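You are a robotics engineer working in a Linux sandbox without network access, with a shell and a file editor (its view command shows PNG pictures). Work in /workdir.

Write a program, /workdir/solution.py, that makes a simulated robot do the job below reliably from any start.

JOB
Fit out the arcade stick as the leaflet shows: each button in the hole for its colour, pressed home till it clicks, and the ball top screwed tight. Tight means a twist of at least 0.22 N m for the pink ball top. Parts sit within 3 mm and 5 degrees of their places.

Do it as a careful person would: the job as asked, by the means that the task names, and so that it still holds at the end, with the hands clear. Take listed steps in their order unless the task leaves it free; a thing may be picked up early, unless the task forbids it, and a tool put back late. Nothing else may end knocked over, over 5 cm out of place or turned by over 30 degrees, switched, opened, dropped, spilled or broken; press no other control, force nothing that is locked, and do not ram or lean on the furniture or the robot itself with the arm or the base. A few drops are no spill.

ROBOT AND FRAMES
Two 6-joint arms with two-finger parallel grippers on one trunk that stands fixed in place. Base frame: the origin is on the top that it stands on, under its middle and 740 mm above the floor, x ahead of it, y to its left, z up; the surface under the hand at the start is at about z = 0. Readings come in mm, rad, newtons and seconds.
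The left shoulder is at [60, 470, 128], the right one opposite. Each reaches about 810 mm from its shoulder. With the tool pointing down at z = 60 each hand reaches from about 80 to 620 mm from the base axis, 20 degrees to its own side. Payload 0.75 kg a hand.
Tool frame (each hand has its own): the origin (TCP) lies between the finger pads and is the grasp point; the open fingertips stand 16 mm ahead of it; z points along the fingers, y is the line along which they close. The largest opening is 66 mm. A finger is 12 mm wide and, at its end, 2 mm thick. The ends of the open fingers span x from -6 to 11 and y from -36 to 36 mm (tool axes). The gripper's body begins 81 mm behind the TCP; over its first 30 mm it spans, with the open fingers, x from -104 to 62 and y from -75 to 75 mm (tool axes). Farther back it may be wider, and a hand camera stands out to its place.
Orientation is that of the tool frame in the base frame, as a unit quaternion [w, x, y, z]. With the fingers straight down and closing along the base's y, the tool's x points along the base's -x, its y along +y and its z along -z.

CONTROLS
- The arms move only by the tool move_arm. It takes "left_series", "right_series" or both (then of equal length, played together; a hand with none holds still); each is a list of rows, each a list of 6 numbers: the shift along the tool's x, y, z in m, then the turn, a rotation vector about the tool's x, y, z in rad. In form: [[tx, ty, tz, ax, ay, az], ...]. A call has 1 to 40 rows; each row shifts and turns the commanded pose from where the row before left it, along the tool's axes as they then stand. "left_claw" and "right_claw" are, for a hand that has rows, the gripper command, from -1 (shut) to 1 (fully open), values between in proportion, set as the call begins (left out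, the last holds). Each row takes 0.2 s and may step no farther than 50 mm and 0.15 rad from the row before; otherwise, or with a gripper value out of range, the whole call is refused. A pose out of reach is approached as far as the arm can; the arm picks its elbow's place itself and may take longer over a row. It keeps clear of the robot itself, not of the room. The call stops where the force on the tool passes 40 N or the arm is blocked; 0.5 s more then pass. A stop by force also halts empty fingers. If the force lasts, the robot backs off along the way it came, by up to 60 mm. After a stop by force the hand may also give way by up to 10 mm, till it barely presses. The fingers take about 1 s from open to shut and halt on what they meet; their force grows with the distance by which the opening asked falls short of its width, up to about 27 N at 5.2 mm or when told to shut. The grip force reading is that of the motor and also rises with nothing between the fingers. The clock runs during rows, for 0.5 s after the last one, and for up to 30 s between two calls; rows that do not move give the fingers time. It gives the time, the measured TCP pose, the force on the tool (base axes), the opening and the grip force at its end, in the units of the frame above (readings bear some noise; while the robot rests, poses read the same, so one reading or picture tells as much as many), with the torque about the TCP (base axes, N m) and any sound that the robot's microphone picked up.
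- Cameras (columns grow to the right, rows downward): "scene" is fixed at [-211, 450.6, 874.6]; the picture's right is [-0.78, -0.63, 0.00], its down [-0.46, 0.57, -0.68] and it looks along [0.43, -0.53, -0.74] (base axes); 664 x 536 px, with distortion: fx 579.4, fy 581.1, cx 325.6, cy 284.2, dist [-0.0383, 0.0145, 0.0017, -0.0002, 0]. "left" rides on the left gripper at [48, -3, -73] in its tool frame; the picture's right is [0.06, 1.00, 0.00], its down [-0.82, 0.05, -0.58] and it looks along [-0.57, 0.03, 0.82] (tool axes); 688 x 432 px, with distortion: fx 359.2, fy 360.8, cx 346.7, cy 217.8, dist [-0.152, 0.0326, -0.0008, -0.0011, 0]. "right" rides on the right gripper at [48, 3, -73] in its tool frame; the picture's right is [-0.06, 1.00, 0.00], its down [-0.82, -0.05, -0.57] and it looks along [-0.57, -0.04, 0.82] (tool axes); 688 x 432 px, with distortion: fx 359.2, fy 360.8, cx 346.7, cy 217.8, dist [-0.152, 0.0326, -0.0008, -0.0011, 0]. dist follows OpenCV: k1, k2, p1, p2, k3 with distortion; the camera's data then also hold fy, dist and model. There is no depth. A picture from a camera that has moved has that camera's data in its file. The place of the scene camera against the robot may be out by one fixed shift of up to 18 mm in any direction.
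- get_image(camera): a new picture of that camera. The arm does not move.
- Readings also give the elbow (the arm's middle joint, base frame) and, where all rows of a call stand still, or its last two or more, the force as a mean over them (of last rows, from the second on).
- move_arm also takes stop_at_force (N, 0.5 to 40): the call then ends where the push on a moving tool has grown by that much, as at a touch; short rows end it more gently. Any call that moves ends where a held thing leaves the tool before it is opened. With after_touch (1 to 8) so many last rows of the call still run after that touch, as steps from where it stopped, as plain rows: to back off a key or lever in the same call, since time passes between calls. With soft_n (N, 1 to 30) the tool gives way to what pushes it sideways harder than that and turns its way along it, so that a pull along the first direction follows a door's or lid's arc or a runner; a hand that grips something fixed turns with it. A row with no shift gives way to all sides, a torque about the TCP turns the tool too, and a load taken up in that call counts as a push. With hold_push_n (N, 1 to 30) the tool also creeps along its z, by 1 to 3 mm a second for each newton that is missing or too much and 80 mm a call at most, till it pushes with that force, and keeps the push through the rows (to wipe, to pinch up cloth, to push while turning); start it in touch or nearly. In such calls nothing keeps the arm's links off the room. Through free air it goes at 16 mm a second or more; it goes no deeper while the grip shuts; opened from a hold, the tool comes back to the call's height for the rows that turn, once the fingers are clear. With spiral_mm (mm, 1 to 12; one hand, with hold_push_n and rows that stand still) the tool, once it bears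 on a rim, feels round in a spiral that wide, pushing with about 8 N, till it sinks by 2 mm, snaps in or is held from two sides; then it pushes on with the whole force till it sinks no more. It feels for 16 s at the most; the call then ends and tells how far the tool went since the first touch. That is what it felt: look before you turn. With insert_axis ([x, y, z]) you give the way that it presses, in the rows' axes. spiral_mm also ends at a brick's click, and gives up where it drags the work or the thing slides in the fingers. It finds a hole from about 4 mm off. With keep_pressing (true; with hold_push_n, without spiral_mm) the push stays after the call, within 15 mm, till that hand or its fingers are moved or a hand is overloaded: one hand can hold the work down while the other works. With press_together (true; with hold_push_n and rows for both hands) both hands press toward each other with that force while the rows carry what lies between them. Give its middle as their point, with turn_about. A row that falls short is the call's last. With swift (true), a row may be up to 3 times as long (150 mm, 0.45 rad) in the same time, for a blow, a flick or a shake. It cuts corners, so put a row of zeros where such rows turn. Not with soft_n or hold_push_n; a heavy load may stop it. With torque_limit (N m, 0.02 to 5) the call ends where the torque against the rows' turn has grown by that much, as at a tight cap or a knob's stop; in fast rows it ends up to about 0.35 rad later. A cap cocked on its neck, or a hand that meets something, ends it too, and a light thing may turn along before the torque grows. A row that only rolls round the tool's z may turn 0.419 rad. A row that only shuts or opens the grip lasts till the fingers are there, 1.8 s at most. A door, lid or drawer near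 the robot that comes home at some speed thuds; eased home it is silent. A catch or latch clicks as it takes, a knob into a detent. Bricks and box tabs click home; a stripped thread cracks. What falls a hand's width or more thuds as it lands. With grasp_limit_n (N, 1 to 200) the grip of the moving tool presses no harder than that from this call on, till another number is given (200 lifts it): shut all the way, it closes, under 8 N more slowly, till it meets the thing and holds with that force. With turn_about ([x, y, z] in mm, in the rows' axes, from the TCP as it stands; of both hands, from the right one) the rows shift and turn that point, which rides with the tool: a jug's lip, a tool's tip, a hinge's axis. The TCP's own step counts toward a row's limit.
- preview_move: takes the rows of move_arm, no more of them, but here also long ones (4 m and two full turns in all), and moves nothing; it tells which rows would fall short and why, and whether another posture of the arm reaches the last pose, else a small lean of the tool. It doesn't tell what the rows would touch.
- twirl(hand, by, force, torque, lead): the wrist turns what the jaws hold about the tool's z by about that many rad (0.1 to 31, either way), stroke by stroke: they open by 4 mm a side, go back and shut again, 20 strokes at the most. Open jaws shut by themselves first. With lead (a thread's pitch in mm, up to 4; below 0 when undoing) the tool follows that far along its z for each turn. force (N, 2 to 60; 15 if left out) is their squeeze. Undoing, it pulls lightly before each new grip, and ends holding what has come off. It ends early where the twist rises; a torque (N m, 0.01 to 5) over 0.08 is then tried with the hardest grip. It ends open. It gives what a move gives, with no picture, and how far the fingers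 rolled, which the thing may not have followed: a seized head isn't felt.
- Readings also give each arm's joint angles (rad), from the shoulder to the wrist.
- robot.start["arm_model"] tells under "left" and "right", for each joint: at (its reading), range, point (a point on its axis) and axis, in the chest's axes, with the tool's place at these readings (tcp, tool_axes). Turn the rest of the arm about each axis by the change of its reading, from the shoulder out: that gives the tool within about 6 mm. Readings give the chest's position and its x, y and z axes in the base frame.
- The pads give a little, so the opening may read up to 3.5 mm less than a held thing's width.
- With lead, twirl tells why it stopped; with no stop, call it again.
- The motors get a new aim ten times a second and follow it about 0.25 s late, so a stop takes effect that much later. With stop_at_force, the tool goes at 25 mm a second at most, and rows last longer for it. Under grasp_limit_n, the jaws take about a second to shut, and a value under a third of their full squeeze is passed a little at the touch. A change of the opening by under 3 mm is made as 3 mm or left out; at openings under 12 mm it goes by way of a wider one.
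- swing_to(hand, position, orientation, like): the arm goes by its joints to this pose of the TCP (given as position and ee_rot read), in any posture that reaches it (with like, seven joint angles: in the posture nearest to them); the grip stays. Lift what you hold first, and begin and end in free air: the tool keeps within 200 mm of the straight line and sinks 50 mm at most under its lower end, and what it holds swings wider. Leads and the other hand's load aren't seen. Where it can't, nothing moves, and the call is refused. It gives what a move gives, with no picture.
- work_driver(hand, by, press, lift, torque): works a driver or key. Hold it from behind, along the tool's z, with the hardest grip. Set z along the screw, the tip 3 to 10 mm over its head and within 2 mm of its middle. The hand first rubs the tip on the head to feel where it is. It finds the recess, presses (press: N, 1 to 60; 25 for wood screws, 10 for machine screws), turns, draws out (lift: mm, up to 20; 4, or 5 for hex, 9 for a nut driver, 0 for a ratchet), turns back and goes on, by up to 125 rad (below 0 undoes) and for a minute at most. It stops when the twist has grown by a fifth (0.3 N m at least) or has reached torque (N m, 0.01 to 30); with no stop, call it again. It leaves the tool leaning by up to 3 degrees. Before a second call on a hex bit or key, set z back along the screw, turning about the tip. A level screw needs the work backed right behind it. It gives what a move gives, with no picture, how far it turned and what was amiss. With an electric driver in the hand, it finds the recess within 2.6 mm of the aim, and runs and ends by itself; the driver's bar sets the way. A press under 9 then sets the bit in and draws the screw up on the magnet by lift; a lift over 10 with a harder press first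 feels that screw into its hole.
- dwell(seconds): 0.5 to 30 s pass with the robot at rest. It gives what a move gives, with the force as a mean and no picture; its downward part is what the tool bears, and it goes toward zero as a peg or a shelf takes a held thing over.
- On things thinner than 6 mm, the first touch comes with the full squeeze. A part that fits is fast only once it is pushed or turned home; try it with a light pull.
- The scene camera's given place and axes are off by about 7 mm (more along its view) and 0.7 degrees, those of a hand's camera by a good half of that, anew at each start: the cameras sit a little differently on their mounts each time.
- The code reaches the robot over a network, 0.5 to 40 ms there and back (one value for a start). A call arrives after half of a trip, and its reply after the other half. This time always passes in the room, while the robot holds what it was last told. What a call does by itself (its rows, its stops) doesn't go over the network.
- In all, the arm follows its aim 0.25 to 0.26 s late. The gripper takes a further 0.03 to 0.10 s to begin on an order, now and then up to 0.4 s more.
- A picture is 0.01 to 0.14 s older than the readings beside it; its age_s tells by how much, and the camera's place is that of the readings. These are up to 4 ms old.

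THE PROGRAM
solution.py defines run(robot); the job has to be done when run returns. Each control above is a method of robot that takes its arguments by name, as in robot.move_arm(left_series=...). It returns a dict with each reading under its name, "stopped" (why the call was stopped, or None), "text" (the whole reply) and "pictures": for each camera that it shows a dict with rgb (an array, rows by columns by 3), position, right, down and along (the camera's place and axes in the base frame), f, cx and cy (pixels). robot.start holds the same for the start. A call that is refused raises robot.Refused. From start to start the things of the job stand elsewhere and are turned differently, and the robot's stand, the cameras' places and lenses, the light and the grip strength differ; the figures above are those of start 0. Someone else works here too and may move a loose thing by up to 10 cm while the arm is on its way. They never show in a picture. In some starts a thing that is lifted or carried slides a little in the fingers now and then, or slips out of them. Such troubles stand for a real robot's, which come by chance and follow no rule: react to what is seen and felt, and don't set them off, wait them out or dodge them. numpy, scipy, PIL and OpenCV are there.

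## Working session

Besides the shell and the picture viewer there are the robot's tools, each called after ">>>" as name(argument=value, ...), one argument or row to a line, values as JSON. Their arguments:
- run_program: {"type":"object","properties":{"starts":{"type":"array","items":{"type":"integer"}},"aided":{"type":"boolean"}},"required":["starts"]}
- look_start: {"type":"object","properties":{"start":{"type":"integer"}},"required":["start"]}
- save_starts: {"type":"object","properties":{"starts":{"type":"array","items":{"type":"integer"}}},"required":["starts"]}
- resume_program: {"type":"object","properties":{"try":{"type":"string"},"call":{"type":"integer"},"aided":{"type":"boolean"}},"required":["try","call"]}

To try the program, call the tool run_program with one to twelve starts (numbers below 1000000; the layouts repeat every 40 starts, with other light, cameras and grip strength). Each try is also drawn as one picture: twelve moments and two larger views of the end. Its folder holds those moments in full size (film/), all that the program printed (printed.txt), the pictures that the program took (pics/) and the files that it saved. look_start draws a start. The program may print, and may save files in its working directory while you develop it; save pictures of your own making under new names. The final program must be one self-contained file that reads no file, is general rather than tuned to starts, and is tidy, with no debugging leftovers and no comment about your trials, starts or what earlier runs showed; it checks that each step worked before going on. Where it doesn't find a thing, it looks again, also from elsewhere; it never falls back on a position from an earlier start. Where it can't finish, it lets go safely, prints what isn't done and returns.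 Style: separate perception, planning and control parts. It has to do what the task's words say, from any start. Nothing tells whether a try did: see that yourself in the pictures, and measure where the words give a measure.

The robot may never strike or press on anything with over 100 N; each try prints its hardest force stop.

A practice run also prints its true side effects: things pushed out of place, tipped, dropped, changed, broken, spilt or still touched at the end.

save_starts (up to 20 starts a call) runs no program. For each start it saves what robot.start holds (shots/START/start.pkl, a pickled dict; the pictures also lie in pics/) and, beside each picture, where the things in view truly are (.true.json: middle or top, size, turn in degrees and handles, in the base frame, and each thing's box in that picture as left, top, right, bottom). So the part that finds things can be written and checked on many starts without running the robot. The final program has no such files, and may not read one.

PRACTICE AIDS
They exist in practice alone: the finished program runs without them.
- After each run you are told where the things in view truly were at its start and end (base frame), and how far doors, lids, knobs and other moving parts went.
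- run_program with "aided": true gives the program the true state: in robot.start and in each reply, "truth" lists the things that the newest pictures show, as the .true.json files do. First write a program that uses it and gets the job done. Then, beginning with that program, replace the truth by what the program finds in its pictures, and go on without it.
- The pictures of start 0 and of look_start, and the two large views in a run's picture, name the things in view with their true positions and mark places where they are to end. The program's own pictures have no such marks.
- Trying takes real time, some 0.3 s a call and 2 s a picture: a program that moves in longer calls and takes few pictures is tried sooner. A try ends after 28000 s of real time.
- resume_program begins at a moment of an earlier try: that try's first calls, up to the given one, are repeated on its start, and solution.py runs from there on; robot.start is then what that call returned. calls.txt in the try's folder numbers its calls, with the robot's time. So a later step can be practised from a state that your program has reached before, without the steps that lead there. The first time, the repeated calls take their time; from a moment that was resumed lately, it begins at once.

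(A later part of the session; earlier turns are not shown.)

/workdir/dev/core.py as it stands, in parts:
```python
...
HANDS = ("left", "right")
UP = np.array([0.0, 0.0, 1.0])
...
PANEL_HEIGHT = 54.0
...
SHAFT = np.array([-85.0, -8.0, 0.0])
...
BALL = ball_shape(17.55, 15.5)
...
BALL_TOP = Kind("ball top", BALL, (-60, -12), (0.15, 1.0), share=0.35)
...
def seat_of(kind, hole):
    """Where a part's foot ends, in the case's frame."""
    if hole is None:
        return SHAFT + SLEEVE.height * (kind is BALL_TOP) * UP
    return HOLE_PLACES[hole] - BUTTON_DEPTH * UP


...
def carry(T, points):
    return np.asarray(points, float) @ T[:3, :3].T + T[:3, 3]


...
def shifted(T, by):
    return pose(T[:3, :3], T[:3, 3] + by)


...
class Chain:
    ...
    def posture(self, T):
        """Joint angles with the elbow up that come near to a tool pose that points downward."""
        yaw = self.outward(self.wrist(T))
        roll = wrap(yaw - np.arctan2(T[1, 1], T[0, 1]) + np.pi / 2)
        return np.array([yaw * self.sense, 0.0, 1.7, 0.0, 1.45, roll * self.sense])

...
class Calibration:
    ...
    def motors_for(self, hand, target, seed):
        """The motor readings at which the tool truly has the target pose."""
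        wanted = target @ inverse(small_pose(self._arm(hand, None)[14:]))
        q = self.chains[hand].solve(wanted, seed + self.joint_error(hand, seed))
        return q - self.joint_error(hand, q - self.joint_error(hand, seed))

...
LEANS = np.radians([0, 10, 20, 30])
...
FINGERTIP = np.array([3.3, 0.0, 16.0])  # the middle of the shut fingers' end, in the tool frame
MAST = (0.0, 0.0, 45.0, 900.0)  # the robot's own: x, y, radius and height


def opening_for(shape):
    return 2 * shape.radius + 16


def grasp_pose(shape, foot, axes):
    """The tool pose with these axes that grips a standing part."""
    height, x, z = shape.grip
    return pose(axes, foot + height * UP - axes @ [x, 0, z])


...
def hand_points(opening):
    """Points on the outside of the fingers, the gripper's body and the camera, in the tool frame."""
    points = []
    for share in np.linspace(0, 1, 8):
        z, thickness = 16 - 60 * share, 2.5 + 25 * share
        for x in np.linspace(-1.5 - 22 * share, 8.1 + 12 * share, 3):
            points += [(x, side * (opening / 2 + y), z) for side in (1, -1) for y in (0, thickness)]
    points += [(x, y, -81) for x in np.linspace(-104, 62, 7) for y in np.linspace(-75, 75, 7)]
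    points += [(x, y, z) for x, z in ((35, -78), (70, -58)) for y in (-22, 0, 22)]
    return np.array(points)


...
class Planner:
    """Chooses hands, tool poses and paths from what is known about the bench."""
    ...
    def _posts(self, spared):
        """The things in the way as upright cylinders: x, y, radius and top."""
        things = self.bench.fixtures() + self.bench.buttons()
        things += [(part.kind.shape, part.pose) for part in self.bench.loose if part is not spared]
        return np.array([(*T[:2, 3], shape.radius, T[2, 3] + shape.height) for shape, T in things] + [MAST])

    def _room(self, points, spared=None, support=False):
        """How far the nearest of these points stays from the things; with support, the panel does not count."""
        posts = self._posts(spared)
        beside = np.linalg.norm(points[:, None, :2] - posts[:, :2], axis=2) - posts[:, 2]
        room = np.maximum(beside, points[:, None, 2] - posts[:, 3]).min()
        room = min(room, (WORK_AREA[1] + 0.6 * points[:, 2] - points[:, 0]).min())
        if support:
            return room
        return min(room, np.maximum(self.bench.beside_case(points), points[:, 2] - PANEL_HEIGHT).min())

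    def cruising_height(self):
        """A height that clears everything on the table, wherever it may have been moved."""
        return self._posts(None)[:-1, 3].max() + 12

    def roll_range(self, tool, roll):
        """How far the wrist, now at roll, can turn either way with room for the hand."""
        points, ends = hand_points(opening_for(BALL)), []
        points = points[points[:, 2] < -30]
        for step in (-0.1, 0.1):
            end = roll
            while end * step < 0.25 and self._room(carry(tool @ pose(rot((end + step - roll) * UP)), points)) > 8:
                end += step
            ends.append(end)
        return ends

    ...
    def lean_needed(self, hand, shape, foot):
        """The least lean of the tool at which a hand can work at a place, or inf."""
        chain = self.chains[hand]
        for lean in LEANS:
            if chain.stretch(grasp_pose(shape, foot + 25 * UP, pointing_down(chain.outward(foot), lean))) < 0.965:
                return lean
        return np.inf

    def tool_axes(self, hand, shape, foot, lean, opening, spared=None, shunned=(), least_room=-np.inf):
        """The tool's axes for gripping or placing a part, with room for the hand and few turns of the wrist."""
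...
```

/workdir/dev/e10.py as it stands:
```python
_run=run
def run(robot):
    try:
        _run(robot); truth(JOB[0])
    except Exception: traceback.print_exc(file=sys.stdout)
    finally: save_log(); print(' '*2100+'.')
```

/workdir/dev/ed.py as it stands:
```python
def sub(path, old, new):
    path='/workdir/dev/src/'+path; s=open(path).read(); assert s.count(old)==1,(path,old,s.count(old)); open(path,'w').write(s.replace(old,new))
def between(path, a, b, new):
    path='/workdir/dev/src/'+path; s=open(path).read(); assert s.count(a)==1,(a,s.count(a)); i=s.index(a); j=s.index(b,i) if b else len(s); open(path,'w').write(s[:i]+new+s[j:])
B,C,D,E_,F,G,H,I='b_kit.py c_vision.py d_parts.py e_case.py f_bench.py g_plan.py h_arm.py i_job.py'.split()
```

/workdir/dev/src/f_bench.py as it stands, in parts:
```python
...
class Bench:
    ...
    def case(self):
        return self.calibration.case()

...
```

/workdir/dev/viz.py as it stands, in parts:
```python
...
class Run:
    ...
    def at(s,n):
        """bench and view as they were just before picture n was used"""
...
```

View /workdir/dev/a.png

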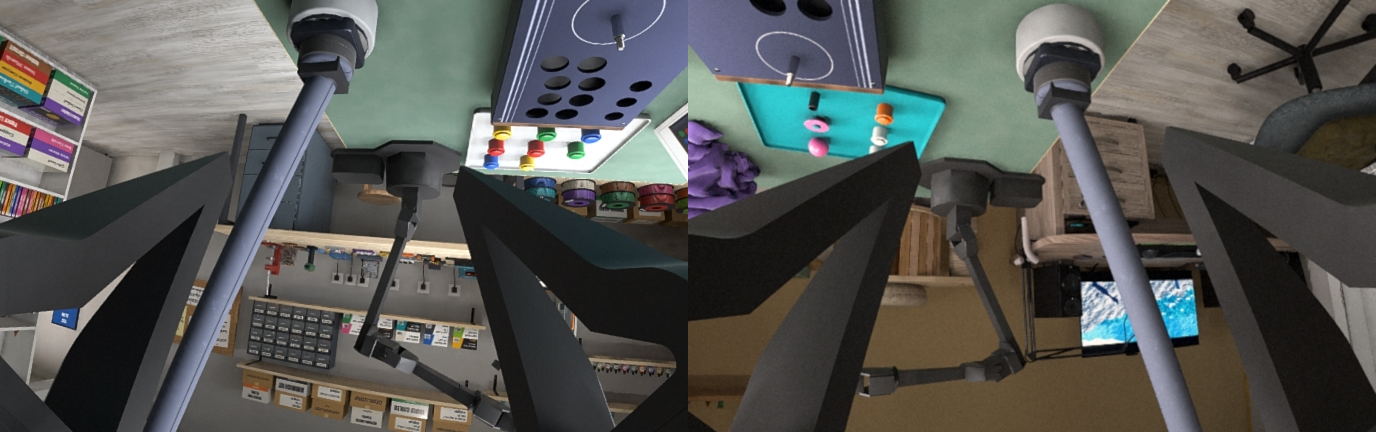

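```bash
cd /workdir/dev && python3 - <<'E'
from ed import *
sub(G,'''MAST = (0.0, 0.0, 45.0, 900.0)  # the robot's own: x, y, radius and height
''','''MAST = [(0.0, 0.0, 48.0, 130.0), (-25.0, 0.0, 25.0, 900.0)]  # its foot and its pole: x, y, radius and top
''')
sub(G,'''    points += [(x, y, -81) for x in np.linspace(-104, 62, 7) for y in np.linspace(-75, 75, 7)]
''','''    points += [(x, y, -81) for x in np.linspace(-104, 62, 7) for y in np.linspace(-75, 75, 7)
               if np.hypot(x / 104, y / 75) < 1.07]
''')
sub(G,'''for shape, T in things] + [MAST])''','''for shape, T in things])''')
sub(G,'''        posts = self._posts(spared)
        beside =''','''        posts = np.vstack([self._posts(spared), MAST])
        beside =''')
sub(G,"self._posts(None)[:-1, 3].max()","self._posts(None)[:, 3].max()")
sub(G,"points)) > 8:","points)) > 2:")
E
python3 build.py e10.py; cat > /tmp/t.py <<'E'
import sys; sys.path.insert(0,'/workdir/dev')
from viz import *
R=Run('031_start157'); b,v=R.at(338); P=Planner(b)
print(b.case.round(2), carry(b.case,SHAFT), SHAFT)
case0=b.case.copy()
for xy in [(126,-62),(110,0),(108,-30),(100,60),(80,-90),(140,0),(200,-50),(400,0),(420,-100)]:
    b.case=shifted(case0,np.r_[np.array(xy)-carry(case0,SHAFT)[:2],0])
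    foot=carry(b.case,seat_of(BALL_TOP,None))
    for hand in HANDS:
        lean=min(P.lean_needed(hand,BALL,foot),LEANS[-1]); axes=P.tool_axes(hand,BALL,foot,lean,opening_for(BALL))
        if axes is None: print(xy,hand,None); continue
        T=grasp_pose(BALL,foot,axes); ch=P.chains[hand]; q=b.calibration.motors_for(hand,T,ch.posture(T)); roll=q[5]*ch.sense
        print(xy,hand,round(np.degrees(lean)),round(roll,2),np.round(P.roll_range(shifted(T,(PANEL_HEIGHT+47-T[2,3])*UP),roll),2))
E
python3 /tmp/t.py; grep -n "def fixtures" -A14 src/f_bench.py
```

```text
[[  1.     0.03   0.   215.46]
 [ -0.03   1.     0.   -57.08]
 [  0.     0.     1.    54.  ]
 [  0.     0.     0.     1.  ]] [130.27 -62.68  54.  ] [-85.  -8.   0.]
38:    def fixtures(self):
39-        """The shapes and poses of the shaft and of what is on it."""
40-        seats = [(BARE_SHAFT, SHAFT)] + [(kind.shape, seat_of(kind, None)) for kind in self.stack]
41-        return [(shape, self.case @ pose(None, seat)) for shape, seat in seats]
42-
43-    def buttons(self):
44-        """The shapes and poses of the seated buttons."""
45-        return [(kind.shape, self.case @ pose(None, seat_of(kind, hole))) for hole, kind in self.seated.items()]
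46-
47-    def holds(self, kind, hole):
48-        """Whether a part has been put into this hole, or onto the shaft."""
49-        return kind in self.stack if hole is None else hole in self.seated
50-
51-    def put(self, kind, hole):
52-        if hole is None:Traceback (most recent call last):
  File "/tmp/t.py", line 7, in <module>
    b.case=shifted(case0,np.r_[np.array(xy)-carry(case0,SHAFT)[:2],0])
    ^^^^^^
AttributeError: property 'case' of 'Bench' object has no setter
```

```bash
cd /workdir/dev && sed -i 's/    b.case=shifted(case0.*/    b.calibration.x[:2]+=np.array(xy)-carry(b.case,SHAFT)[:2]/' /tmp/t.py && python3 /tmp/t.py
```

```text
[[  1.     0.03   0.   215.46]
 [ -0.03   1.     0.   -57.08]
 [  0.     0.     1.    54.  ]
 [  0.     0.     0.     1.  ]] [130.27 -62.68  54.  ] [-85.  -8.   0.]
(126, -62) left 0 -0.02 [-2.52  2.58]
(126, -62) right 0 0.02 [-2.58  2.52]
(110, 0) left 0 -0.02 [-2.52  2.58]
(110, 0) right 0 0.02 [-2.58  2.52]
(108, -30) left 0 -0.02 [-2.52  2.58]
(108, -30) right 0 0.02 [-2.58  2.52]
(100, 60) left 0 -0.02 [-2.52  2.58]
(100, 60) right 0 0.02 [-2.58  2.52]
(80, -90) left 10 -0.02 [-2.52  1.78]
(80, -90) right 0 0.02 [-2.58  2.52]
(140, 0) left 0 -0.02 [-2.52  2.58]
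(140, 0) right 0 0.02 [-2.58  2.52]
(200, -50) left 0 -0.02 [-2.52  2.58]
(200, -50) right 0 0.02 [-2.58  2.52]
(400, 0) left 10 -0.02 [-2.52  2.58]
(400, 0) right 10 0.02 [-2.58  2.52]
(420, -100) left None
(420, -100) right 0 0.02 [-2.58  2.52]
```

>>> run_program(
  starts=[157,160,161,162,163,164,165,166,167,168,169,170],
)

```text
start 157: the program ran to its end; ended at 682 s after 390 calls; force stops 0; side effects: none; picture: runs/033_start157/film.png
truly, at the start (base frame, mm): arcade stick case middle [273.0, -52.0, 44.0], turned -1.0 degrees; shaft sleeve middle [331.0, 168.0, 17.0], turned -79.0 degrees; dust washer middle [316.0, 241.0, 17.0], turned -79.0 degrees; red arcade button middle [309.0, -368.0, 18.0], turned 15.0 degrees; yellow arcade button middle [219.0, -306.0, 18.0], turned -89.0 degrees; green arcade button middle [370.0, -378.0, 18.0], turned -89.0 degrees; blue arcade button middle [222.0, -456.0, 18.0], turned -89.0 degrees; yellow arcade button middle [297.0, -455.0, 18.0], turned -89.0 degrees; blue arcade button middle [369.0, -303.0, 18.0], turned -89.0 degrees; red arcade button middle [220.0, -381.0, 18.0], turned -89.0 degrees; green arcade button middle [294.0, -305.0, 18.0], turned -89.0 degrees; small white button middle [218.0, 222.0, 18.0], turned -79.0 degrees; small orange button middle [233.0, 148.0, 18.0], turned -79.0 degrees; small white button middle [203.0, 295.0, 18.0], turned -79.0 degrees; pink ball top middle [301.0, 315.0, 20.0], turned -79.0 degrees; purple t-shirt middle [592.0, 438.0, 44.0], its own corners (two of the hem, then the upper outer ends) [[498.0, 430.0, 3.0], [602.0, 456.0, 2.0], [511.0, 309.0, 12.0], [523.0, 497.0, 1.0]], the middle of its top edge [702.0, 406.0, 5.0],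 12% lying open
truly, at the end (base frame, mm): arcade stick case middle [273.0, -52.0, 44.0], turned -1.0 degrees; shaft sleeve middle [188.0, -58.0, 66.0], turned -112.0 degrees; dust washer middle [188.0, -59.0, 55.0], turned -111.0 degrees; red arcade button middle [261.0, -55.0, 48.0], turned 54.0 degrees; yellow arcade button middle [298.0, -43.0, 48.0], turned -74.0 degrees; green arcade button middle [371.0, -92.0, 48.0], turned -52.0 degrees; blue arcade button middle [372.0, -52.0, 48.0], turned -42.0 degrees; yellow arcade button middle [260.0, -95.0, 48.0], turned -32.0 degrees; blue arcade button middle [297.0, -83.0, 48.0], turned -60.0 degrees; red arcade button middle [334.0, -84.0, 48.0], turned -69.0 degrees; green arcade button middle [335.0, -44.0, 48.0], turned -67.0 degrees; small white button middle [299.0, 14.0, 48.0], turned -79.0 degrees; small orange button middle [336.0, 13.0, 48.0], turned -76.0 degrees; small white button middle [373.0, 12.0, 48.0], turned -69.0 degrees; pink ball top middle [188.0, -58.0, 95.0], turned -152.0 degrees; white button tray middle [310.0, -384.0, 6.0], turned -89.0 degrees
ured one
[367 656s] stroke to -1.22 33.2 -0.15
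[369 658s] centred [-1.31  0.59  0.31] lean 0.0
[371 660s] fitted ball top q 1.00 colour 1.00 (array([ 0.06,  0.17, -0.47]), np.float64(0.0))
[374 665s] centred [0.25 0.4  2.1 ] lean 0.0
[384 672s] tighten [0.05 0.22 0.22 0.25 0.3  0.31 0.31 0.31 0.38 0.42] [-0.29 -0.06 -0.09] 32.9 28.8
Done: all buttons have clicked home and the ball top is tight.
                                                                                                                                                                                                                                                                                                                                                                                                                                                                                                                                                                                                                                                                                                                                                                                                                                                                                                                                                                                                                                                                                                                                                                                                                                                                                                                                                                                                                                                                                                                                                                                                                                                                                                                                                                                                                                                                                                                                                                                                                                                                                                                                 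                                                   .

start 160: the program ran to its end; ended at 713 s after 409 calls; force stops 0; side effects: none; picture: runs/033_start160/film.png
truly, at the start (base frame, mm): arcade stick case middle [290.0, -51.0, 44.0], turned -90.0 degrees; shaft sleeve middle [303.0, 179.0, 17.0], turned -100.0 degrees; dust washer middle [316.0, 253.0, 17.0], turned -100.0 degrees; red arcade button middle [300.0, -355.0, 18.0], turned -90.0 degrees; yellow arcade button middle [225.0, -280.0, 18.0], turned -90.0 degrees; green arcade button middle [375.0, -355.0, 18.0], turned -90.0 degrees; blue arcade button middle [225.0, -430.0, 18.0], turned -90.0 degrees; yellow arcade button middle [300.0, -430.0, 18.0], turned -90.0 degrees; blue arcade button middle [375.0, -280.0, 18.0], turned -90.0 degrees; red arcade button middle [225.0, -355.0, 18.0], turned -90.0 degrees; green arcade button middle [300.0, -280.0, 18.0], turned -90.0 degrees; small white button middle [218.0, 271.0, 18.0], turned -100.0 degrees; small orange button middle [204.0, 197.0, 18.0], turned -100.0 degrees; small white button middle [231.0, 345.0, 18.0], turned -100.0 degrees; pink ball top middle [329.0, 327.0, 20.0], turned -100.0 degrees; white button tray middle [315.0, -360.0, 6.0], turned -90.0 degrees
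truly, at the end (base frame, mm): arcade stick case middle [289.0, -50.0, 44.0], turned -89.0 degrees; shaft sleeve middle [280.0, 35.0, 66.0], turned -82.0 degrees; dust washer middle [279.0, 34.0, 55.0], turned -126.0 degrees; yellow arcade button middle [245.0, -38.0, 48.0], turned -74.0 degrees; blue arcade button middle [292.0, -149.0, 48.0], turned -47.0 degrees; yellow arcade button middle [298.0, -74.0, 48.0], turned -41.0 degrees; blue arcade button middle [258.0, -75.0, 48.0], turned -57.0 degrees; red arcade button middle [285.0, -38.0, 48.0], turned -62.0 degrees; small white button middle [355.0, -74.0, 48.0], turned -109.0 degrees; small white button middle [356.0, -148.0, 48.0], turned -139.0 degrees; pink ball top middle [280.0, 35.0, 95.0], turned -176.0 degrees; white button tray middle [315.0, -360.0, 6.0], turned -90.0 degrees; teal lever tray middle [273.0, 263.0, 11.0], turned -101.0 degrees; purple t-shirt middle [592.0, 438.0, 44.0], its own corners (two of the hem, then the upper outer ends) [[498.0, 430.0, 3.0], [602.0, 456.0, 2.0], [511.0, 309.0, 12.0], [523.0, 497.0, 1.0]], the middle of its top edge [702.0, 406.0, 5.0], 12% lying open
ured one
[386 688s] stroke to -0.99 32.9 -0.13
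[388 689s] centred [0.76 0.13 1.68] lean 0.0
[390 691s] fitted ball top q 0.98 colour 1.00 (array([-0.24,  0.17,  0.42]), np.float64(0.0))
[393 696s] centred [-0.41 -0.84  0.97] lean 0.0
[403 703s] tighten [0.05 0.17 0.15 0.2  0.22 0.28 0.29 0.33 0.35 0.39] [-0.03 -0.14  0.01] 32.9 30.9
Done: all buttons have clicked home and the ball top is tight.
                                                                                                                                                                                                                                                                                                                                                                                                                                                                                                                                                                                                                                                                                                                                                                                                                                                                                                                                                                                                                                                                                                                                                                                                                                                                                                                                                                                                                                                                                                                                                                                                                                                                                                                                                                                                                                                                                                                                                                                                                                                                                                                                 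                                                   .

start 161: the program ran to its end; ended at 721 s after 421 calls; force stops 0; side effects: none; picture: runs/033_start161/film.png
truly, at the start (base frame, mm): arcade stick case middle [257.0, -117.0, 44.0], turned -92.0 degrees; shaft sleeve middle [326.0, 108.0, 17.0], turned -95.0 degrees; dust washer middle [333.0, 183.0, 17.0], turned -95.0 degrees; red arcade button middle [296.0, -389.0, 18.0], turned 142.0 degrees; yellow arcade button middle [225.0, -330.0, 18.0], turned -90.0 degrees; green arcade button middle [375.0, -405.0, 18.0], turned -90.0 degrees; blue arcade button middle [225.0, -480.0, 18.0], turned -90.0 degrees; yellow arcade button middle [300.0, -480.0, 18.0], turned -90.0 degrees; blue arcade button middle [375.0, -330.0, 18.0], turned -90.0 degrees; red arcade button middle [225.0, -405.0, 18.0], turned -90.0 degrees; green arcade button middle [300.0, -330.0, 18.0], turned -90.0 degrees; small white button middle [234.0, 192.0, 18.0], turned -95.0 degrees; small orange button middle [227.0, 118.0, 18.0], turned -95.0 degrees; small white button middle [241.0, 267.0, 18.0], turned -95.0 degrees; pink ball top middle [340.0, 257.0, 20.0], turned -95.0 degrees; white button tray middle [315.0, -410.0, 6.0], turned -90.0 degrees
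truly, at the end (base frame, mm): arcade stick case middle [256.0, -114.0, 44.0], turned -92.0 degrees; shaft sleeve middle [250.0, -29.0, 66.0], turned -127.0 degrees; dust washer middle [249.0, -28.0, 55.0], turned -119.0 degrees; red arcade button middle [223.0, -175.0, 48.0], turned 163.0 degrees; yellow arcade button middle [212.0, -101.0, 48.0], turned -59.0 degrees; green arcade button middle [263.0, -177.0, 48.0], turned -46.0 degrees; blue arcade button middle [255.0, -213.0, 48.0], turned -35.0 degrees; yellow arcade button middle [264.0, -140.0, 48.0], turned -30.0 degrees; blue arcade button middle [224.0, -138.0, 48.0], turned -51.0 degrees; red arcade button middle [252.0, -102.0, 48.0], turned -51.0 degrees; green arcade button middle [215.0, -212.0, 48.0], turned -60.0 degrees; small white button middle [319.0, -215.0, 48.0], turned -125.0 degrees; small orange button middle [320.0, -178.0, 48.0], turned -120.0 degrees; small white button middle [321.0, -141.0, 48.0], turned -162.0 degrees; pink ball top middle [250.0, -29.0, 95.0], turned 171.0 degrees; white button tray middle [315.0, -410.0, 6.0], turned -90.0 degrees
ow the measured one
[399 696s] stroke to -0.59 33.4 -0.2
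[401 698s] centred [ 1.   -0.33  1.36] lean 0.0
[403 699s] fitted ball top q 0.98 colour 1.00 (array([-0.18,  0.1 ,  0.37]), np.float64(0.0))
[407 706s] centred [0.17 0.45 1.53] lean 0.0
[415 712s] tighten [0.05 0.22 0.24 0.29 0.31 0.29 0.39 0.43] [ 0.03 -0.21 -0.03] 33.2 22.7
Done: all buttons have clicked home and the ball top is tight.
                                                                                                                                                                                                                                                                                                                                                                                                                                                                                                                                                                                                                                                                                                                                                                                                                                                                                                                                                                                                                                                                                                                                                                                                                                                                                                                                                                                                                                                                                                                                                                                                                                                                                                                                                                                                                                                                                                                                                                                                                                                                                                                                           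                                         .

start 162: the program ran to its end; ended at 713 s after 416 calls; force stops 0; side effects: none; picture: runs/033_start162/film.png
truly, at the start (base frame, mm): arcade stick case middle [274.0, -66.0, 44.0], turned -95.0 degrees; shaft sleeve middle [341.0, 184.0, 17.0], turned -85.0 degrees; dust washer middle [334.0, 259.0, 17.0], turned -85.0 degrees; red arcade button middle [294.0, -381.0, 18.0], turned -89.0 degrees; yellow arcade button middle [218.0, -308.0, 18.0], turned -89.0 degrees; green arcade button middle [369.0, -380.0, 18.0], turned -89.0 degrees; blue arcade button middle [220.0, -458.0, 18.0], turned -89.0 degrees; yellow arcade button middle [295.0, -456.0, 18.0], turned -89.0 degrees; blue arcade button middle [368.0, -305.0, 18.0], turned -89.0 degrees; red arcade button middle [219.0, -383.0, 18.0], turned -89.0 degrees; green arcade button middle [293.0, -306.0, 18.0], turned -89.0 degrees; small white button middle [235.0, 250.0, 18.0], turned -85.0 degrees; small orange button middle [241.0, 175.0, 18.0], turned -85.0 degrees; small white button middle [228.0, 325.0, 18.0], turned -85.0 degrees; pink ball top middle [328.0, 334.0, 20.0], turned -85.0 degrees; white button tray middle [309.0, -386.0, 6.0], turned -89.0 degrees
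truly, at the end (base frame, mm): arcade stick case middle [273.0, -64.0, 44.0], turned -94.0 degrees; shaft sleeve middle [271.0, 21.0, 66.0], turned -119.0 degrees; dust washer middle [271.0, 21.0, 55.0], turned -112.0 degrees; red arcade button middle [270.0, -52.0, 48.0], turned -44.0 degrees; yellow arcade button middle [280.0, -90.0, 48.0], turned -72.0 degrees; green arcade button middle [227.0, -160.0, 48.0], turned -40.0 degrees; blue arcade button middle [267.0, -163.0, 48.0], turned -39.0 degrees; yellow arcade button middle [230.0, -49.0, 48.0], turned -24.0 degrees; blue arcade button middle [240.0, -87.0, 48.0], turned -54.0 degrees; red arcade button middle [237.0, -124.0, 48.0], turned -55.0 degrees; green arcade button middle [277.0, -127.0, 48.0], turned -66.0 degrees; small white button middle [331.0, -168.0, 48.0], turned -100.0 degrees; small orange button middle [334.0, -131.0, 48.0], turned -95.0 degrees; small white button middle [337.0, -94.0, 48.0], turned -106.0 degrees; pink ball top middle [271.0, 21.0, 95.0], turned -174.0 degrees; white button tray middle [309.0, -386.0, 6.0], turned -89.0 degrees
d one
[393 687s] stroke to -0.79 33.3 -0.12
[395 689s] centred [ 0.25 -0.93  0.98] lean 0.0
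[397 691s] fitted ball top q 0.99 colour 1.00 (array([-0.07,  0.13,  0.36]), np.float64(0.0))
[400 696s] centred [-0.52  0.79  1.74] lean 0.0
[410 704s] tighten [0.05 0.13 0.19 0.22 0.23 0.26 0.29 0.31 0.39 0.4 ] [ 0.26 -0.06  0.04] 32.9 32.8
Done: all buttons have clicked home and the ball top is tight.
                                                                                                                                                                                                                                                                                                                                                                                                                                                                                                                                                                                                                                                                                                                                                                                                                                                                                                                                                                                                                                                                                                                                                                                                                                                                                                                                                                                                                                                                                                                                                                                                                                                                                                                                                                                                                                                                                                                                                                                                                                                                                                                                                                              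      .

start 163: the program ran to its end; ended at 716 s after 414 calls; force stops 0; side effects: none; picture: runs/033_start163/film.png
truly, at the start (base frame, mm): arcade stick case middle [281.0, -64.0, 44.0], turned -96.0 degrees; dust washer middle [328.0, 237.0, 17.0], turned -94.0 degrees; red arcade button middle [300.0, -355.0, 18.0], turned -90.0 degrees; yellow arcade button middle [225.0, -280.0, 18.0], turned -90.0 degrees; green arcade button middle [375.0, -355.0, 18.0], turned -90.0 degrees; blue arcade button middle [225.0, -430.0, 18.0], turned -90.0 degrees; yellow arcade button middle [300.0, -430.0, 18.0], turned -90.0 degrees; blue arcade button middle [375.0, -280.0, 18.0], turned -90.0 degrees; red arcade button middle [225.0, -355.0, 18.0], turned -90.0 degrees; green arcade button middle [300.0, -280.0, 18.0], turned -90.0 degrees; small white button middle [228.0, 243.0, 18.0], turned -94.0 degrees; small orange button middle [223.0, 168.0, 18.0], turned -94.0 degrees; small white button middle [233.0, 318.0, 18.0], turned -94.0 degrees; pink ball top middle [333.0, 312.0, 20.0], turned -94.0 degrees; white button tray middle [315.0, -360.0, 6.0], turned -90.0 degrees; purple t-shirt middle [592.0, 438.0, 44.0], its own corners (two of the hem, then the upper outer ends) [[498.0, 430.0, 3.0], [602.0, 456.0, 2.0], [511.0, 309.0, 12.0], [523.0, 497.0, 1.0]], the middle of its top edge [702.0, 406.0, 5.0], 12% lying open
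truly, at the end (base frame, mm): arcade stick case middle [280.0, -64.0, 44.0], turned -95.0 degrees; shaft sleeve middle [280.0, 22.0, 66.0], turned -110.0 degrees; dust washer middle [281.0, 22.0, 55.0], turned -117.0 degrees; red arcade button middle [277.0, -51.0, 48.0], turned -56.0 degrees; yellow arcade button middle [238.0, -47.0, 48.0], turned -74.0 degrees; green arcade button middle [233.0, -159.0, 48.0], turned -48.0 degrees; blue arcade button middle [247.0, -85.0, 48.0], turned -37.0 degrees; yellow arcade button middle [287.0, -89.0, 48.0], turned -41.0 degrees; blue arcade button middle [273.0, -162.0, 48.0], turned -64.0 degrees; red arcade button middle [244.0, -122.0, 48.0], turned -61.0 degrees; green arcade button middle [283.0, -126.0, 48.0], turned -70.0 degrees; small white button middle [344.0, -95.0, 48.0], turned -105.0 degrees; small orange button middle [340.0, -131.0, 48.0], turned -163.0 degrees; small white button middle [337.0, -168.0, 48.0], turned -120.0 degrees; pink ball top middle [280.0, 22.0, 95.0], turned -164.0 degrees; white button tray middle [315.0, -360.0, 6.0], turned -90.0 degrees
 now the measured one
[395 697s] stroke to -1.07 33.0 -0.22
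[397 699s] centred [0.52 0.31 0.88] lean 0.0
[399 700s] fitted ball top q 1.00 colour 1.00 (array([-0.13,  0.24,  0.4 ]), np.float64(0.0))
[400 701s] centred [ 0.06 -0.35  2.04] lean 0.0
[408 707s] tighten [0.05 0.18 0.24 0.24 0.3  0.33 0.35 0.39] [0.04 0.08 0.07] 33.2 25.2
Done: all buttons have clicked home and the ball top is tight.
                                                                                                                                                                                                                                                                                                                                                                                                                                                                                                                                                                                                                                                                                                                                                                                                                                                                                                                                                                                                                                                                                                                                                                                                                                                                                                                                                                                                                                                                                                                                                                                                                                                                                                                                                                                                                                                                                                                                                                                                                                                                                                                                              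                                      .

start 164: the program ran to its end; ended at 760 s after 427 calls; force stops 0; side effects: none; picture: runs/033_start164/film.png
truly, at the start (base frame, mm): arcade stick case middle [309.0, -57.0, 44.0], turned 85.0 degrees; shaft sleeve middle [340.0, 181.0, 17.0], turned -91.0 degrees; dust washer middle [341.0, 256.0, 17.0], turned -91.0 degrees; red arcade button middle [316.0, -369.0, 18.0], turned 135.0 degrees; yellow arcade button middle [225.0, -280.0, 18.0], turned -90.0 degrees; green arcade button middle [375.0, -355.0, 18.0], turned -90.0 degrees; blue arcade button middle [225.0, -430.0, 18.0], turned -90.0 degrees; yellow arcade button middle [300.0, -430.0, 18.0], turned -90.0 degrees; blue arcade button middle [375.0, -280.0, 18.0], turned -90.0 degrees; red arcade button middle [225.0, -355.0, 18.0], turned -90.0 degrees; green arcade button middle [300.0, -280.0, 18.0], turned -90.0 degrees; small white button middle [241.0, 258.0, 18.0], turned -91.0 degrees; small orange button middle [240.0, 183.0, 18.0], turned -91.0 degrees; small white button middle [243.0, 333.0, 18.0], turned -91.0 degrees; pink ball top middle [343.0, 331.0, 20.0], turned -91.0 degrees; purple t-shirt middle [592.0, 438.0, 44.0], its own corners (two of the hem, then the upper outer ends) [[498.0, 430.0, 3.0], [602.0, 456.0, 2.0], [511.0, 309.0, 12.0], [523.0, 497.0, 1.0]], the middle of its top edge [702.0, 406.0, 5.0], 12% lying open
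truly, at the end (base frame, mm): arcade stick case middle [309.0, -57.0, 44.0], turned 85.0 degrees; shaft sleeve middle [309.0, -143.0, 66.0], turned -138.0 degrees; dust washer middle [310.0, -143.0, 55.0], turned -150.0 degrees; red arcade button middle [312.0, -70.0, 48.0], turned 170.0 degrees; yellow arcade button middle [302.0, -31.0, 48.0], turned -79.0 degrees; green arcade button middle [356.0, 38.0, 48.0], turned -63.0 degrees; blue arcade button middle [316.0, 42.0, 48.0], turned -37.0 degrees; yellow arcade button middle [352.0, -73.0, 48.0], turned -46.0 degrees; blue arcade button middle [342.0, -35.0, 48.0], turned -65.0 degrees; red arcade button middle [346.0, 2.0, 48.0], turned -65.0 degrees; green arcade button middle [306.0, 5.0, 48.0], turned -62.0 degrees; small white button middle [252.0, 48.0, 48.0], turned -107.0 degrees; small orange button middle [249.0, 11.0, 48.0], turned -101.0 degrees; small white button middle [245.0, -26.0, 48.0], turned -128.0 degrees; pink ball top middle [309.0, -143.0, 95.0], turned 161.0 degrees; white button tray middle [315.0, -360.0, 6.0], turned -90.0 degrees
pose is now the measured one
[408 735s] stroke to -0.64 33.0 -0.22
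[410 736s] centred [-0.14 -0.25  1.03] lean 0.0
[412 738s] fitted ball top q 0.95 colour 1.00 (array([-0.13, -0.01, -0.27]), np.float64(0.0))
[415 743s] centred [1.07 0.56 1.33] lean 0.0
[421 748s] tighten [0.05 0.25 0.28 0.32 0.37 0.37] [-0.06 -0.3   0.04] 33.0 32.8
Done: all buttons have clicked home and the ball top is tight.
                                                                                                                                                                                                                                                                                                                                                                                                                                                                                                                                                                                                                                                                                                                                                                                                                                                                                                                                                                                                                                                                                                                                                                                                                                                                                                                                                                                                                                                                                                                                                                                                                                                                                                                                                                                                                                                                                                                                                                                                                                                                                                                                                     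                               .

start 165: the program ran to its end; ended at 728 s after 421 calls; force stops 0; side effects: none; picture: runs/033_start165/film.png
truly, at the start (base frame, mm): arcade stick case middle [278.0, -72.0, 44.0], turned -89.0 degrees; dust washer middle [344.0, 250.0, 17.0], turned -85.0 degrees; red arcade button middle [355.0, -408.0, 18.0], turned 76.0 degrees; yellow arcade button middle [225.0, -280.0, 18.0], turned -90.0 degrees; green arcade button middle [375.0, -355.0, 18.0], turned -90.0 degrees; blue arcade button middle [225.0, -430.0, 18.0], turned -90.0 degrees; yellow arcade button middle [300.0, -430.0, 18.0], turned -90.0 degrees; blue arcade button middle [375.0, -280.0, 18.0], turned -90.0 degrees; red arcade button middle [225.0, -355.0, 18.0], turned -90.0 degrees; green arcade button middle [300.0, -280.0, 18.0], turned -90.0 degrees; small white button middle [245.0, 241.0, 18.0], turned -85.0 degrees; small orange button middle [251.0, 167.0, 18.0], turned -85.0 degrees; pink ball top middle [338.0, 324.0, 20.0], turned -85.0 degrees; purple t-shirt middle [592.0, 438.0, 44.0], its own corners (two of the hem, then the upper outer ends) [[498.0, 430.0, 3.0], [602.0, 456.0, 2.0], [511.0, 309.0, 12.0], [523.0, 497.0, 1.0]], the middle of its top edge [702.0, 406.0, 5.0], 12% lying open; teal lever tray middle [304.0, 246.0, 11.0], turned -85.0 degrees; white button tray middle [315.0, -360.0, 6.0], turned -90.0 degrees
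truly, at the end (base frame, mm): arcade stick case middle [278.0, -72.0, 44.0], turned -89.0 degrees; shaft sleeve middle [269.0, 13.0, 66.0], turned -104.0 degrees; dust washer middle [269.0, 13.0, 55.0], turned -113.0 degrees; red arcade button middle [248.0, -134.0, 48.0], turned 123.0 degrees; yellow arcade button middle [287.0, -96.0, 48.0], turned -78.0 degrees; green arcade button middle [288.0, -133.0, 48.0], turned -54.0 degrees; blue arcade button middle [247.0, -97.0, 48.0], turned -37.0 degrees; yellow arcade button middle [234.0, -60.0, 48.0], turned -35.0 degrees; blue arcade button middle [281.0, -171.0, 48.0], turned -70.0 degrees; red arcade button middle [274.0, -60.0, 48.0], turned -61.0 degrees; green arcade button middle [241.0, -171.0, 48.0], turned -66.0 degrees; small white button middle [345.0, -170.0, 48.0], turned -105.0 degrees; small orange button middle [345.0, -133.0, 48.0], turned -97.0 degrees; small white button middle [344.0, -96.0, 48.0], turned -115.0 degrees; pink ball top middle [269.0, 13.0, 95.0], turned -165.0 degrees; white button tray middle [315.0, -360.0, 6.0], turned -90.0 degrees
d one
[397 701s] stroke to -0.97 33.3 -0.16
[399 702s] centred [-0.25  0.2   2.83] lean 0.0
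[401 704s] fitted ball top q 0.94 colour 1.00 (array([-0.12,  0.13,  0.37]), np.float64(0.0))
[405 711s] centred [ 0.24 -0.4   0.27] lean 0.0
[415 718s] tighten [0.05 0.17 0.16 0.22 0.24 0.3  0.31 0.33 0.4  0.42] [-0.27  0.41  0.04] 33.3 27.9
Done: all buttons have clicked home and the ball top is tight.
                                                                                                                                                                                                                                                                                                                                                                                                                                                                                                                                                                                                                                                                                                                                                                                                                                                                                                                                                                                                                                                                                                                                                                                                                                                                                                                                                                                                                                                                                                                                                                                                                                                                                                                                                                                                                                                                                                                                                                                                                                                                                                                                                                              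      .

start 166: the program ran to its end; ended at 704 s after 399 calls; force stops 0; side effects: none; picture: runs/033_start166/film.png
truly, at the start (base frame, mm): arcade stick case middle [289.0, -59.0, 44.0], turned 15.0 degrees; shaft sleeve middle [350.0, 175.0, 17.0], turned -88.0 degrees; dust washer middle [347.0, 250.0, 17.0], turned -88.0 degrees; red arcade button middle [314.0, -383.0, 18.0], turned 132.0 degrees; yellow arcade button middle [220.0, -287.0, 18.0], turned -90.0 degrees; green arcade button middle [370.0, -362.0, 18.0], turned -90.0 degrees; blue arcade button middle [220.0, -437.0, 18.0], turned -90.0 degrees; yellow arcade button middle [295.0, -437.0, 18.0], turned -90.0 degrees; blue arcade button middle [370.0, -287.0, 18.0], turned -90.0 degrees; red arcade button middle [220.0, -362.0, 18.0], turned -90.0 degrees; green arcade button middle [295.0, -287.0, 18.0], turned -90.0 degrees; small white button middle [247.0, 246.0, 18.0], turned -88.0 degrees; small orange button middle [250.0, 171.0, 18.0], turned -88.0 degrees; small white button middle [244.0, 321.0, 18.0], turned -88.0 degrees; pink ball top middle [344.0, 325.0, 20.0], turned -88.0 degrees; white button tray middle [310.0, -367.0, 6.0], turned -90.0 degrees
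truly, at the end (base frame, mm): arcade stick case middle [289.0, -60.0, 44.0], turned 15.0 degrees; shaft sleeve middle [209.0, -90.0, 66.0], turned -127.0 degrees; dust washer middle [209.0, -90.0, 55.0], turned -128.0 degrees; red arcade button middle [278.0, -67.0, 48.0], turned 177.0 degrees; yellow arcade button middle [311.0, -44.0, 48.0], turned -80.0 degrees; green arcade button middle [394.0, -70.0, 48.0], turned -48.0 degrees; blue arcade button middle [384.0, -32.0, 48.0], turned -47.0 degrees; yellow arcade button middle [289.0, -105.0, 48.0], turned -42.0 degrees; blue arcade button middle [321.0, -83.0, 48.0], turned -65.0 degrees; red arcade button middle [357.0, -73.0, 48.0], turned -69.0 degrees; green arcade button middle [346.0, -35.0, 48.0], turned -67.0 degrees; small white button middle [367.0, 30.0, 48.0], turned -89.0 degrees; small orange button middle [331.0, 20.0, 48.0], turned -93.0 degrees; small white button middle [295.0, 11.0, 48.0], turned -114.0 degrees; pink ball top middle [209.0, -90.0, 95.0], turned -178.0 degrees; white button tray middle [310.0, -367.0, 6.0], turned -90.0 degrees
ow the measured one
[378 678s] stroke to -0.98 33.1 -0.1
[380 680s] centred [-0.04 -0.92  0.01] lean 0.0
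[382 681s] fitted ball top q 0.95 colour 1.00 (array([-0.2 ,  0.22,  0.18]), np.float64(0.0))
[385 686s] centred [0.81 0.4  1.53] lean 0.0
[393 692s] tighten [0.05 0.22 0.22 0.26 0.27 0.3  0.35 0.41] [ 0.14 -0.13  0.01] 33.1 27.8
Done: all buttons have clicked home and the ball top is tight.
                                                                                                                                                                                                                                                                                                                                                                                                                                                                                                                                                                                                                                                                                                                                                                                                                                                                                                                                                                                                                                                                                                                                                                                                                                                                                                                                                                                                                                                                                                                                                                                                                                                                                                                                                                                                                                                                                                                                                                                                                                                                                                                                                                                    .

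start 167: the program ran to its end; ended at 1298 s after 737 calls; force stops 0; side effects: none; picture: runs/033_start167/film.png
truly, at the start (base frame, mm): arcade stick case middle [233.0, -31.0, 44.0], turned -7.0 degrees; dust washer middle [344.0, 242.0, 17.0], turned -88.0 degrees; red arcade button middle [268.0, -329.0, 18.0], turned -2.0 degrees; yellow arcade button middle [217.0, -273.0, 18.0], turned -88.0 degrees; green arcade button middle [369.0, -343.0, 18.0], turned -88.0 degrees; blue arcade button middle [221.0, -423.0, 18.0], turned -88.0 degrees; yellow arcade button middle [296.0, -420.0, 18.0], turned -88.0 degrees; blue arcade button middle [366.0, -268.0, 18.0], turned -88.0 degrees; red arcade button middle [219.0, -348.0, 18.0], turned -88.0 degrees; green arcade button middle [292.0, -271.0, 18.0], turned -88.0 degrees; small white button middle [244.0, 239.0, 18.0], turned -88.0 degrees; small orange button middle [246.0, 164.0, 18.0], turned -88.0 degrees; pink ball top middle [342.0, 317.0, 20.0], turned -88.0 degrees; white button tray middle [309.0, -350.0, 6.0], turned -88.0 degrees; purple t-shirt middle [592.0, 438.0, 44.0], its own corners (two of the hem, then the upper outer ends) [[498.0, 430.0, 3.0], [602.0, 456.0, 2.0], [511.0, 309.0, 12.0], [523.0, 497.0, 1.0]], the middle of its top edge [702.0, 406.0, 5.0], 12% lying open; teal lever tray middle [304.0, 240.0, 11.0], turned -88.0 degrees
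truly, at the end (base frame, mm): arcade stick case middle [233.0, -31.0, 44.0], turned -7.0 degrees; shaft sleeve middle [147.0, -29.0, 67.0], turned -139.0 degrees; dust washer middle [148.0, -29.0, 55.0], turned -131.0 degrees; red arcade button middle [290.0, -70.0, 48.0], turned 27.0 degrees; yellow arcade button middle [259.0, -26.0, 48.0], turned -76.0 degrees; green arcade button middle [295.0, -30.0, 48.0], turned -48.0 degrees; blue arcade button middle [253.0, -65.0, 48.0], turned -37.0 degrees; yellow arcade button middle [215.0, -73.0, 48.0], turned -33.0 degrees; blue arcade button middle [331.0, -42.0, 48.0], turned -68.0 degrees; red arcade button middle [220.0, -34.0, 48.0], turned -54.0 degrees; green arcade button middle [326.0, -82.0, 48.0], turned -68.0 degrees; small white button middle [339.0, 21.0, 48.0], turned -91.0 degrees; small orange button middle [303.0, 26.0, 48.0], turned -93.0 degrees; small white button middle [266.0, 31.0, 48.0], turned -108.0 degrees; pink ball top middle [190.0, 30.0, 70.0], turned -55.0 degrees; white button tray middle [309.0, -350.0, 6.0], turned -88.0 degrees
7 ] tilt 0.3 in hand [ 0.11  0.18 22.06] [0.02 0.04] q 0.93 (170, 174)
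[726 1278s] sunk [-0.56 -0.4   0.34] tilt 0.9 in hand [ 0.06  0.21 22.33] [0.02 0.04] q 0.96 (131, 132) [-0.3 -3.5  9.2]
Trouble: the ball top does not go in
Not done, as the ball top does not go in: ball top.
[729 1284s] carried in hand [-0.02  0.22 22.23] [0.02 0.04] q 1.00 gap 33.0
[731 1288s] set down [-0.11 -0.99  0.56]
                                                                                                                                                                                                                                                                                                                                                                                                                                                                                                                                                                                                                                                                                                                                                                                                                                                                                                                                                                                                                                                                                                                                                                                                                                                                                                                                                                                                                                                                                                                                                                                                                                                                                                                                                                                                                                                                                                                                                                                                                                                                                                                                                         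                           .

start 168: the program ran to its end; ended at 719 s after 403 calls; force stops 0; side effects: none; picture: runs/033_start168/film.png
truly, at the start (base frame, mm): arcade stick case middle [241.0, -62.0, 44.0], turned -167.0 degrees; shaft sleeve middle [311.0, 158.0, 17.0], turned -100.0 degrees; dust washer middle [324.0, 232.0, 17.0], turned -100.0 degrees; red arcade button middle [306.0, -335.0, 18.0], turned 111.0 degrees; yellow arcade button middle [225.0, -280.0, 18.0], turned -90.0 degrees; green arcade button middle [375.0, -355.0, 18.0], turned -90.0 degrees; blue arcade button middle [225.0, -430.0, 18.0], turned -90.0 degrees; yellow arcade button middle [300.0, -430.0, 18.0], turned -90.0 degrees; blue arcade button middle [375.0, -280.0, 18.0], turned -90.0 degrees; red arcade button middle [225.0, -355.0, 18.0], turned -90.0 degrees; green arcade button middle [300.0, -280.0, 18.0], turned -90.0 degrees; small white button middle [226.0, 250.0, 18.0], turned -100.0 degrees; small orange button middle [213.0, 176.0, 18.0], turned -100.0 degrees; small white button middle [239.0, 324.0, 18.0], turned -100.0 degrees; pink ball top middle [338.0, 306.0, 20.0], turned -100.0 degrees; purple t-shirt middle [592.0, 438.0, 44.0], its own corners (two of the hem, then the upper outer ends) [[498.0, 430.0, 3.0], [602.0, 456.0, 2.0], [511.0, 309.0, 12.0], [523.0, 497.0, 1.0]], the middle of its top edge [702.0, 406.0, 5.0], 12% lying open
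truly, at the end (base frame, mm): arcade stick case middle [241.0, -62.0, 44.0], turned -168.0 degrees; shaft sleeve middle [322.0, -35.0, 66.0], turned -118.0 degrees; dust washer middle [322.0, -35.0, 55.0], turned -123.0 degrees; red arcade button middle [252.0, -55.0, 48.0], turned 131.0 degrees; yellow arcade button middle [243.0, -16.0, 48.0], turned -72.0 degrees; green arcade button middle [136.0, -46.0, 48.0], turned -28.0 degrees; blue arcade button middle [145.0, -85.0, 48.0], turned -25.0 degrees; yellow arcade button middle [219.0, -76.0, 48.0], turned -33.0 degrees; blue arcade button middle [210.0, -37.0, 48.0], turned -51.0 degrees; red arcade button middle [174.0, -45.0, 48.0], turned -50.0 degrees; green arcade button middle [182.0, -84.0, 48.0], turned -53.0 degrees; small white button middle [231.0, -132.0, 48.0], turned -122.0 degrees; small orange button middle [195.0, -140.0, 48.0], turned -112.0 degrees; small white button middle [159.0, -148.0, 48.0], turned -139.0 degrees; pink ball top middle [322.0, -36.0, 95.0], turned -179.0 degrees; white button tray middle [315.0, -360.0, 6.0], turned -90.0 degrees
 measured one
[381 692s] stroke to -0.96 32.8 -0.19
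[383 693s] centred [0.2  0.04 1.32] lean 0.0
[385 694s] fitted ball top q 0.92 colour 1.00 (array([ 0.03, -0.01,  0.52]), np.float64(0.0))
[388 700s] centred [-0.   -0.11  1.44] lean 0.0
[397 707s] tighten [0.05 0.21 0.21 0.23 0.29 0.32 0.33 0.37 0.42] [ 0.04 -0.04 -0.05] 33.0 32.9
Done: all buttons have clicked home and the ball top is tight.
                                                                                                                                                                                                                                                                                                                                                                                                                                                                                                                                                                                                                                                                                                                                                                                                                                                                                                                                                                                                                                                                                                                                                                                                                                                                                                                                                                                                                                                                                                                                                                                                                                                                                                                                                                                                                                                                                                                                                                                                                                                                                                                                      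                                              .

start 169: the program ran to its end; ended at 848 s after 475 calls; force stops 0; side effects: none; picture: runs/033_start169/film.png
truly, at the start (base frame, mm): arcade stick case middle [259.0, -119.0, 44.0], turned -167.0 degrees; shaft sleeve middle [330.0, 121.0, 17.0], turned -77.0 degrees; dust washer middle [314.0, 194.0, 17.0], turned -77.0 degrees; red arcade button middle [294.0, -420.0, 18.0], turned -89.0 degrees; yellow arcade button middle [218.0, -346.0, 18.0], turned -89.0 degrees; green arcade button middle [369.0, -419.0, 18.0], turned -89.0 degrees; blue arcade button middle [220.0, -496.0, 18.0], turned -89.0 degrees; yellow arcade button middle [295.0, -495.0, 18.0], turned -89.0 degrees; blue arcade button middle [368.0, -344.0, 18.0], turned -89.0 degrees; red arcade button middle [219.0, -421.0, 18.0], turned -89.0 degrees; green arcade button middle [293.0, -345.0, 18.0], turned -89.0 degrees; small white button middle [216.0, 172.0, 18.0], turned -77.0 degrees; small orange button middle [233.0, 99.0, 18.0], turned -77.0 degrees; small white button middle [200.0, 245.0, 18.0], turned -77.0 degrees; pink ball top middle [297.0, 267.0, 20.0], turned -77.0 degrees; teal lever tray middle [275.0, 186.0, 11.0], turned -77.0 degrees
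truly, at the end (base frame, mm): arcade stick case middle [259.0, -120.0, 44.0], turned -167.0 degrees; shaft sleeve middle [339.0, -93.0, 66.0], turned -126.0 degrees; dust washer middle [340.0, -93.0, 55.0], turned -110.0 degrees; red arcade button middle [269.0, -113.0, 48.0], turned -43.0 degrees; yellow arcade button middle [236.0, -134.0, 48.0], turned -66.0 degrees; green arcade button middle [154.0, -105.0, 48.0], turned -23.0 degrees; blue arcade button middle [227.0, -95.0, 48.0], turned -12.0 degrees; yellow arcade button middle [260.0, -74.0, 48.0], turned -15.0 degrees; blue arcade button middle [163.0, -144.0, 48.0], turned -38.0 degrees; red arcade button middle [191.0, -103.0, 48.0], turned -33.0 degrees; green arcade button middle [200.0, -142.0, 48.0], turned -52.0 degrees; small white button middle [249.0, -190.0, 48.0], turned -111.0 degrees; small orange button middle [213.0, -198.0, 48.0], turned -88.0 degrees; small white button middle [177.0, -206.0, 48.0], turned -103.0 degrees; pink ball top middle [340.0, -93.0, 95.0], turned -145.0 degrees; white button tray middle [309.0, -425.0, 6.0], turned -89.0 degrees
 now the measured one
[454 821s] stroke to -0.97 32.8 -0.14
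[458 827s] centred [ 1.12 -0.12  0.31] lean 0.0
[460 828s] fitted ball top q 0.98 colour 1.00 (array([0.11, 0.1 , 0.31]), np.float64(0.0))
[461 829s] centred [0.42 0.24 0.56] lean 0.0
[469 836s] tighten [0.05 0.17 0.18 0.27 0.28 0.33 0.36 0.4 ] [ 0.01 -0.24  0.03] 32.9 32.8
Done: all buttons have clicked home and the ball top is tight.
                                                                                                                                                                                                                                                                                                                                                                                                                                                                                                                                                                                                                                                                                                                                                                                                                                                                                                                                                                                                                                                                                                                                                                                                                                                                                                                                                                                                                                                                                                                                                                                                                                                                                                                                                                                                                                                                                                                                                                                                                                                                                                                                              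                                      .

start 170: the program ran to its end; ended at 770 s after 428 calls; force stops 0; side effects: none; picture: runs/033_start170/film.png
truly, at the start (base frame, mm): arcade stick case middle [258.0, -161.0, 44.0], turned 152.0 degrees; shaft sleeve middle [350.0, 74.0, 17.0], turned -85.0 degrees; dust washer middle [344.0, 148.0, 17.0], turned -85.0 degrees; red arcade button middle [287.0, -454.0, 18.0], turned 91.0 degrees; yellow arcade button middle [225.0, -380.0, 18.0], turned -90.0 degrees; green arcade button middle [375.0, -455.0, 18.0], turned -90.0 degrees; blue arcade button middle [225.0, -530.0, 18.0], turned -90.0 degrees; yellow arcade button middle [300.0, -530.0, 18.0], turned -90.0 degrees; blue arcade button middle [375.0, -380.0, 18.0], turned -90.0 degrees; red arcade button middle [225.0, -455.0, 18.0], turned -90.0 degrees; green arcade button middle [300.0, -380.0, 18.0], turned -90.0 degrees; small white button middle [244.0, 140.0, 18.0], turned -85.0 degrees; small orange button middle [250.0, 66.0, 18.0], turned -85.0 degrees; small white button middle [238.0, 215.0, 18.0], turned -85.0 degrees; pink ball top middle [338.0, 223.0, 20.0], turned -85.0 degrees; white button tray middle [315.0, -460.0, 6.0], turned -90.0 degrees
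truly, at the end (base frame, mm): arcade stick case middle [258.0, -164.0, 44.0], turned 151.0 degrees; shaft sleeve middle [336.0, -198.0, 66.0], turned -66.0 degrees; dust washer middle [336.0, -199.0, 55.0], turned -113.0 degrees; red arcade button middle [219.0, -106.0, 48.0], turned 150.0 degrees; yellow arcade button middle [290.0, -131.0, 48.0], turned -66.0 degrees; green arcade button middle [199.0, -141.0, 48.0], turned -26.0 degrees; blue arcade button middle [170.0, -117.0, 48.0], turned 4.0 degrees; yellow arcade button middle [232.0, -159.0, 48.0], turned -17.0 degrees; blue arcade button middle [251.0, -124.0, 48.0], turned -46.0 degrees; red arcade button middle [270.0, -166.0, 48.0], turned -40.0 degrees; green arcade button middle [190.0, -82.0, 48.0], turned -38.0 degrees; small white button middle [204.0, -209.0, 48.0], turned -99.0 degrees; small orange button middle [172.0, -191.0, 48.0], turned -84.0 degrees; small white button middle [139.0, -173.0, 48.0], turned -96.0 degrees; pink ball top middle [336.0, -198.0, 95.0], turned -169.0 degrees; white button tray middle [315.0, -460.0, 6.0], turned -90.0 degrees
w the measured one
[409 747s] stroke to -0.80 33.1 -0.19
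[411 748s] centred [ 0.25 -0.76  0.05] lean 0.0
[413 750s] fitted ball top q 0.97 colour 1.00 (array([ 0.1 ,  0.1 , -0.07]), np.float64(0.0))
[414 751s] centred [0.46 0.82 1.82] lean 0.0
[422 758s] tighten [0.05 0.22 0.25 0.29 0.32 0.33 0.38 0.34] [ 0.27 -0.27 -0.07] 33.1 27.5
Done: all buttons have clicked home and the ball top is tight.
                                                                                                                                                                                                                                                                                                                                                                                                                                                                                                                                                                                                                                                                                                                                                                                                                                                                                                                                                                                                                                                                                                                                                                                                                                                                                                                                                                                                                                                                                                                                                                                                                                                                                                                                                                                                                                                                                                                                                                                                                                                                                                                                           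                                         .
```

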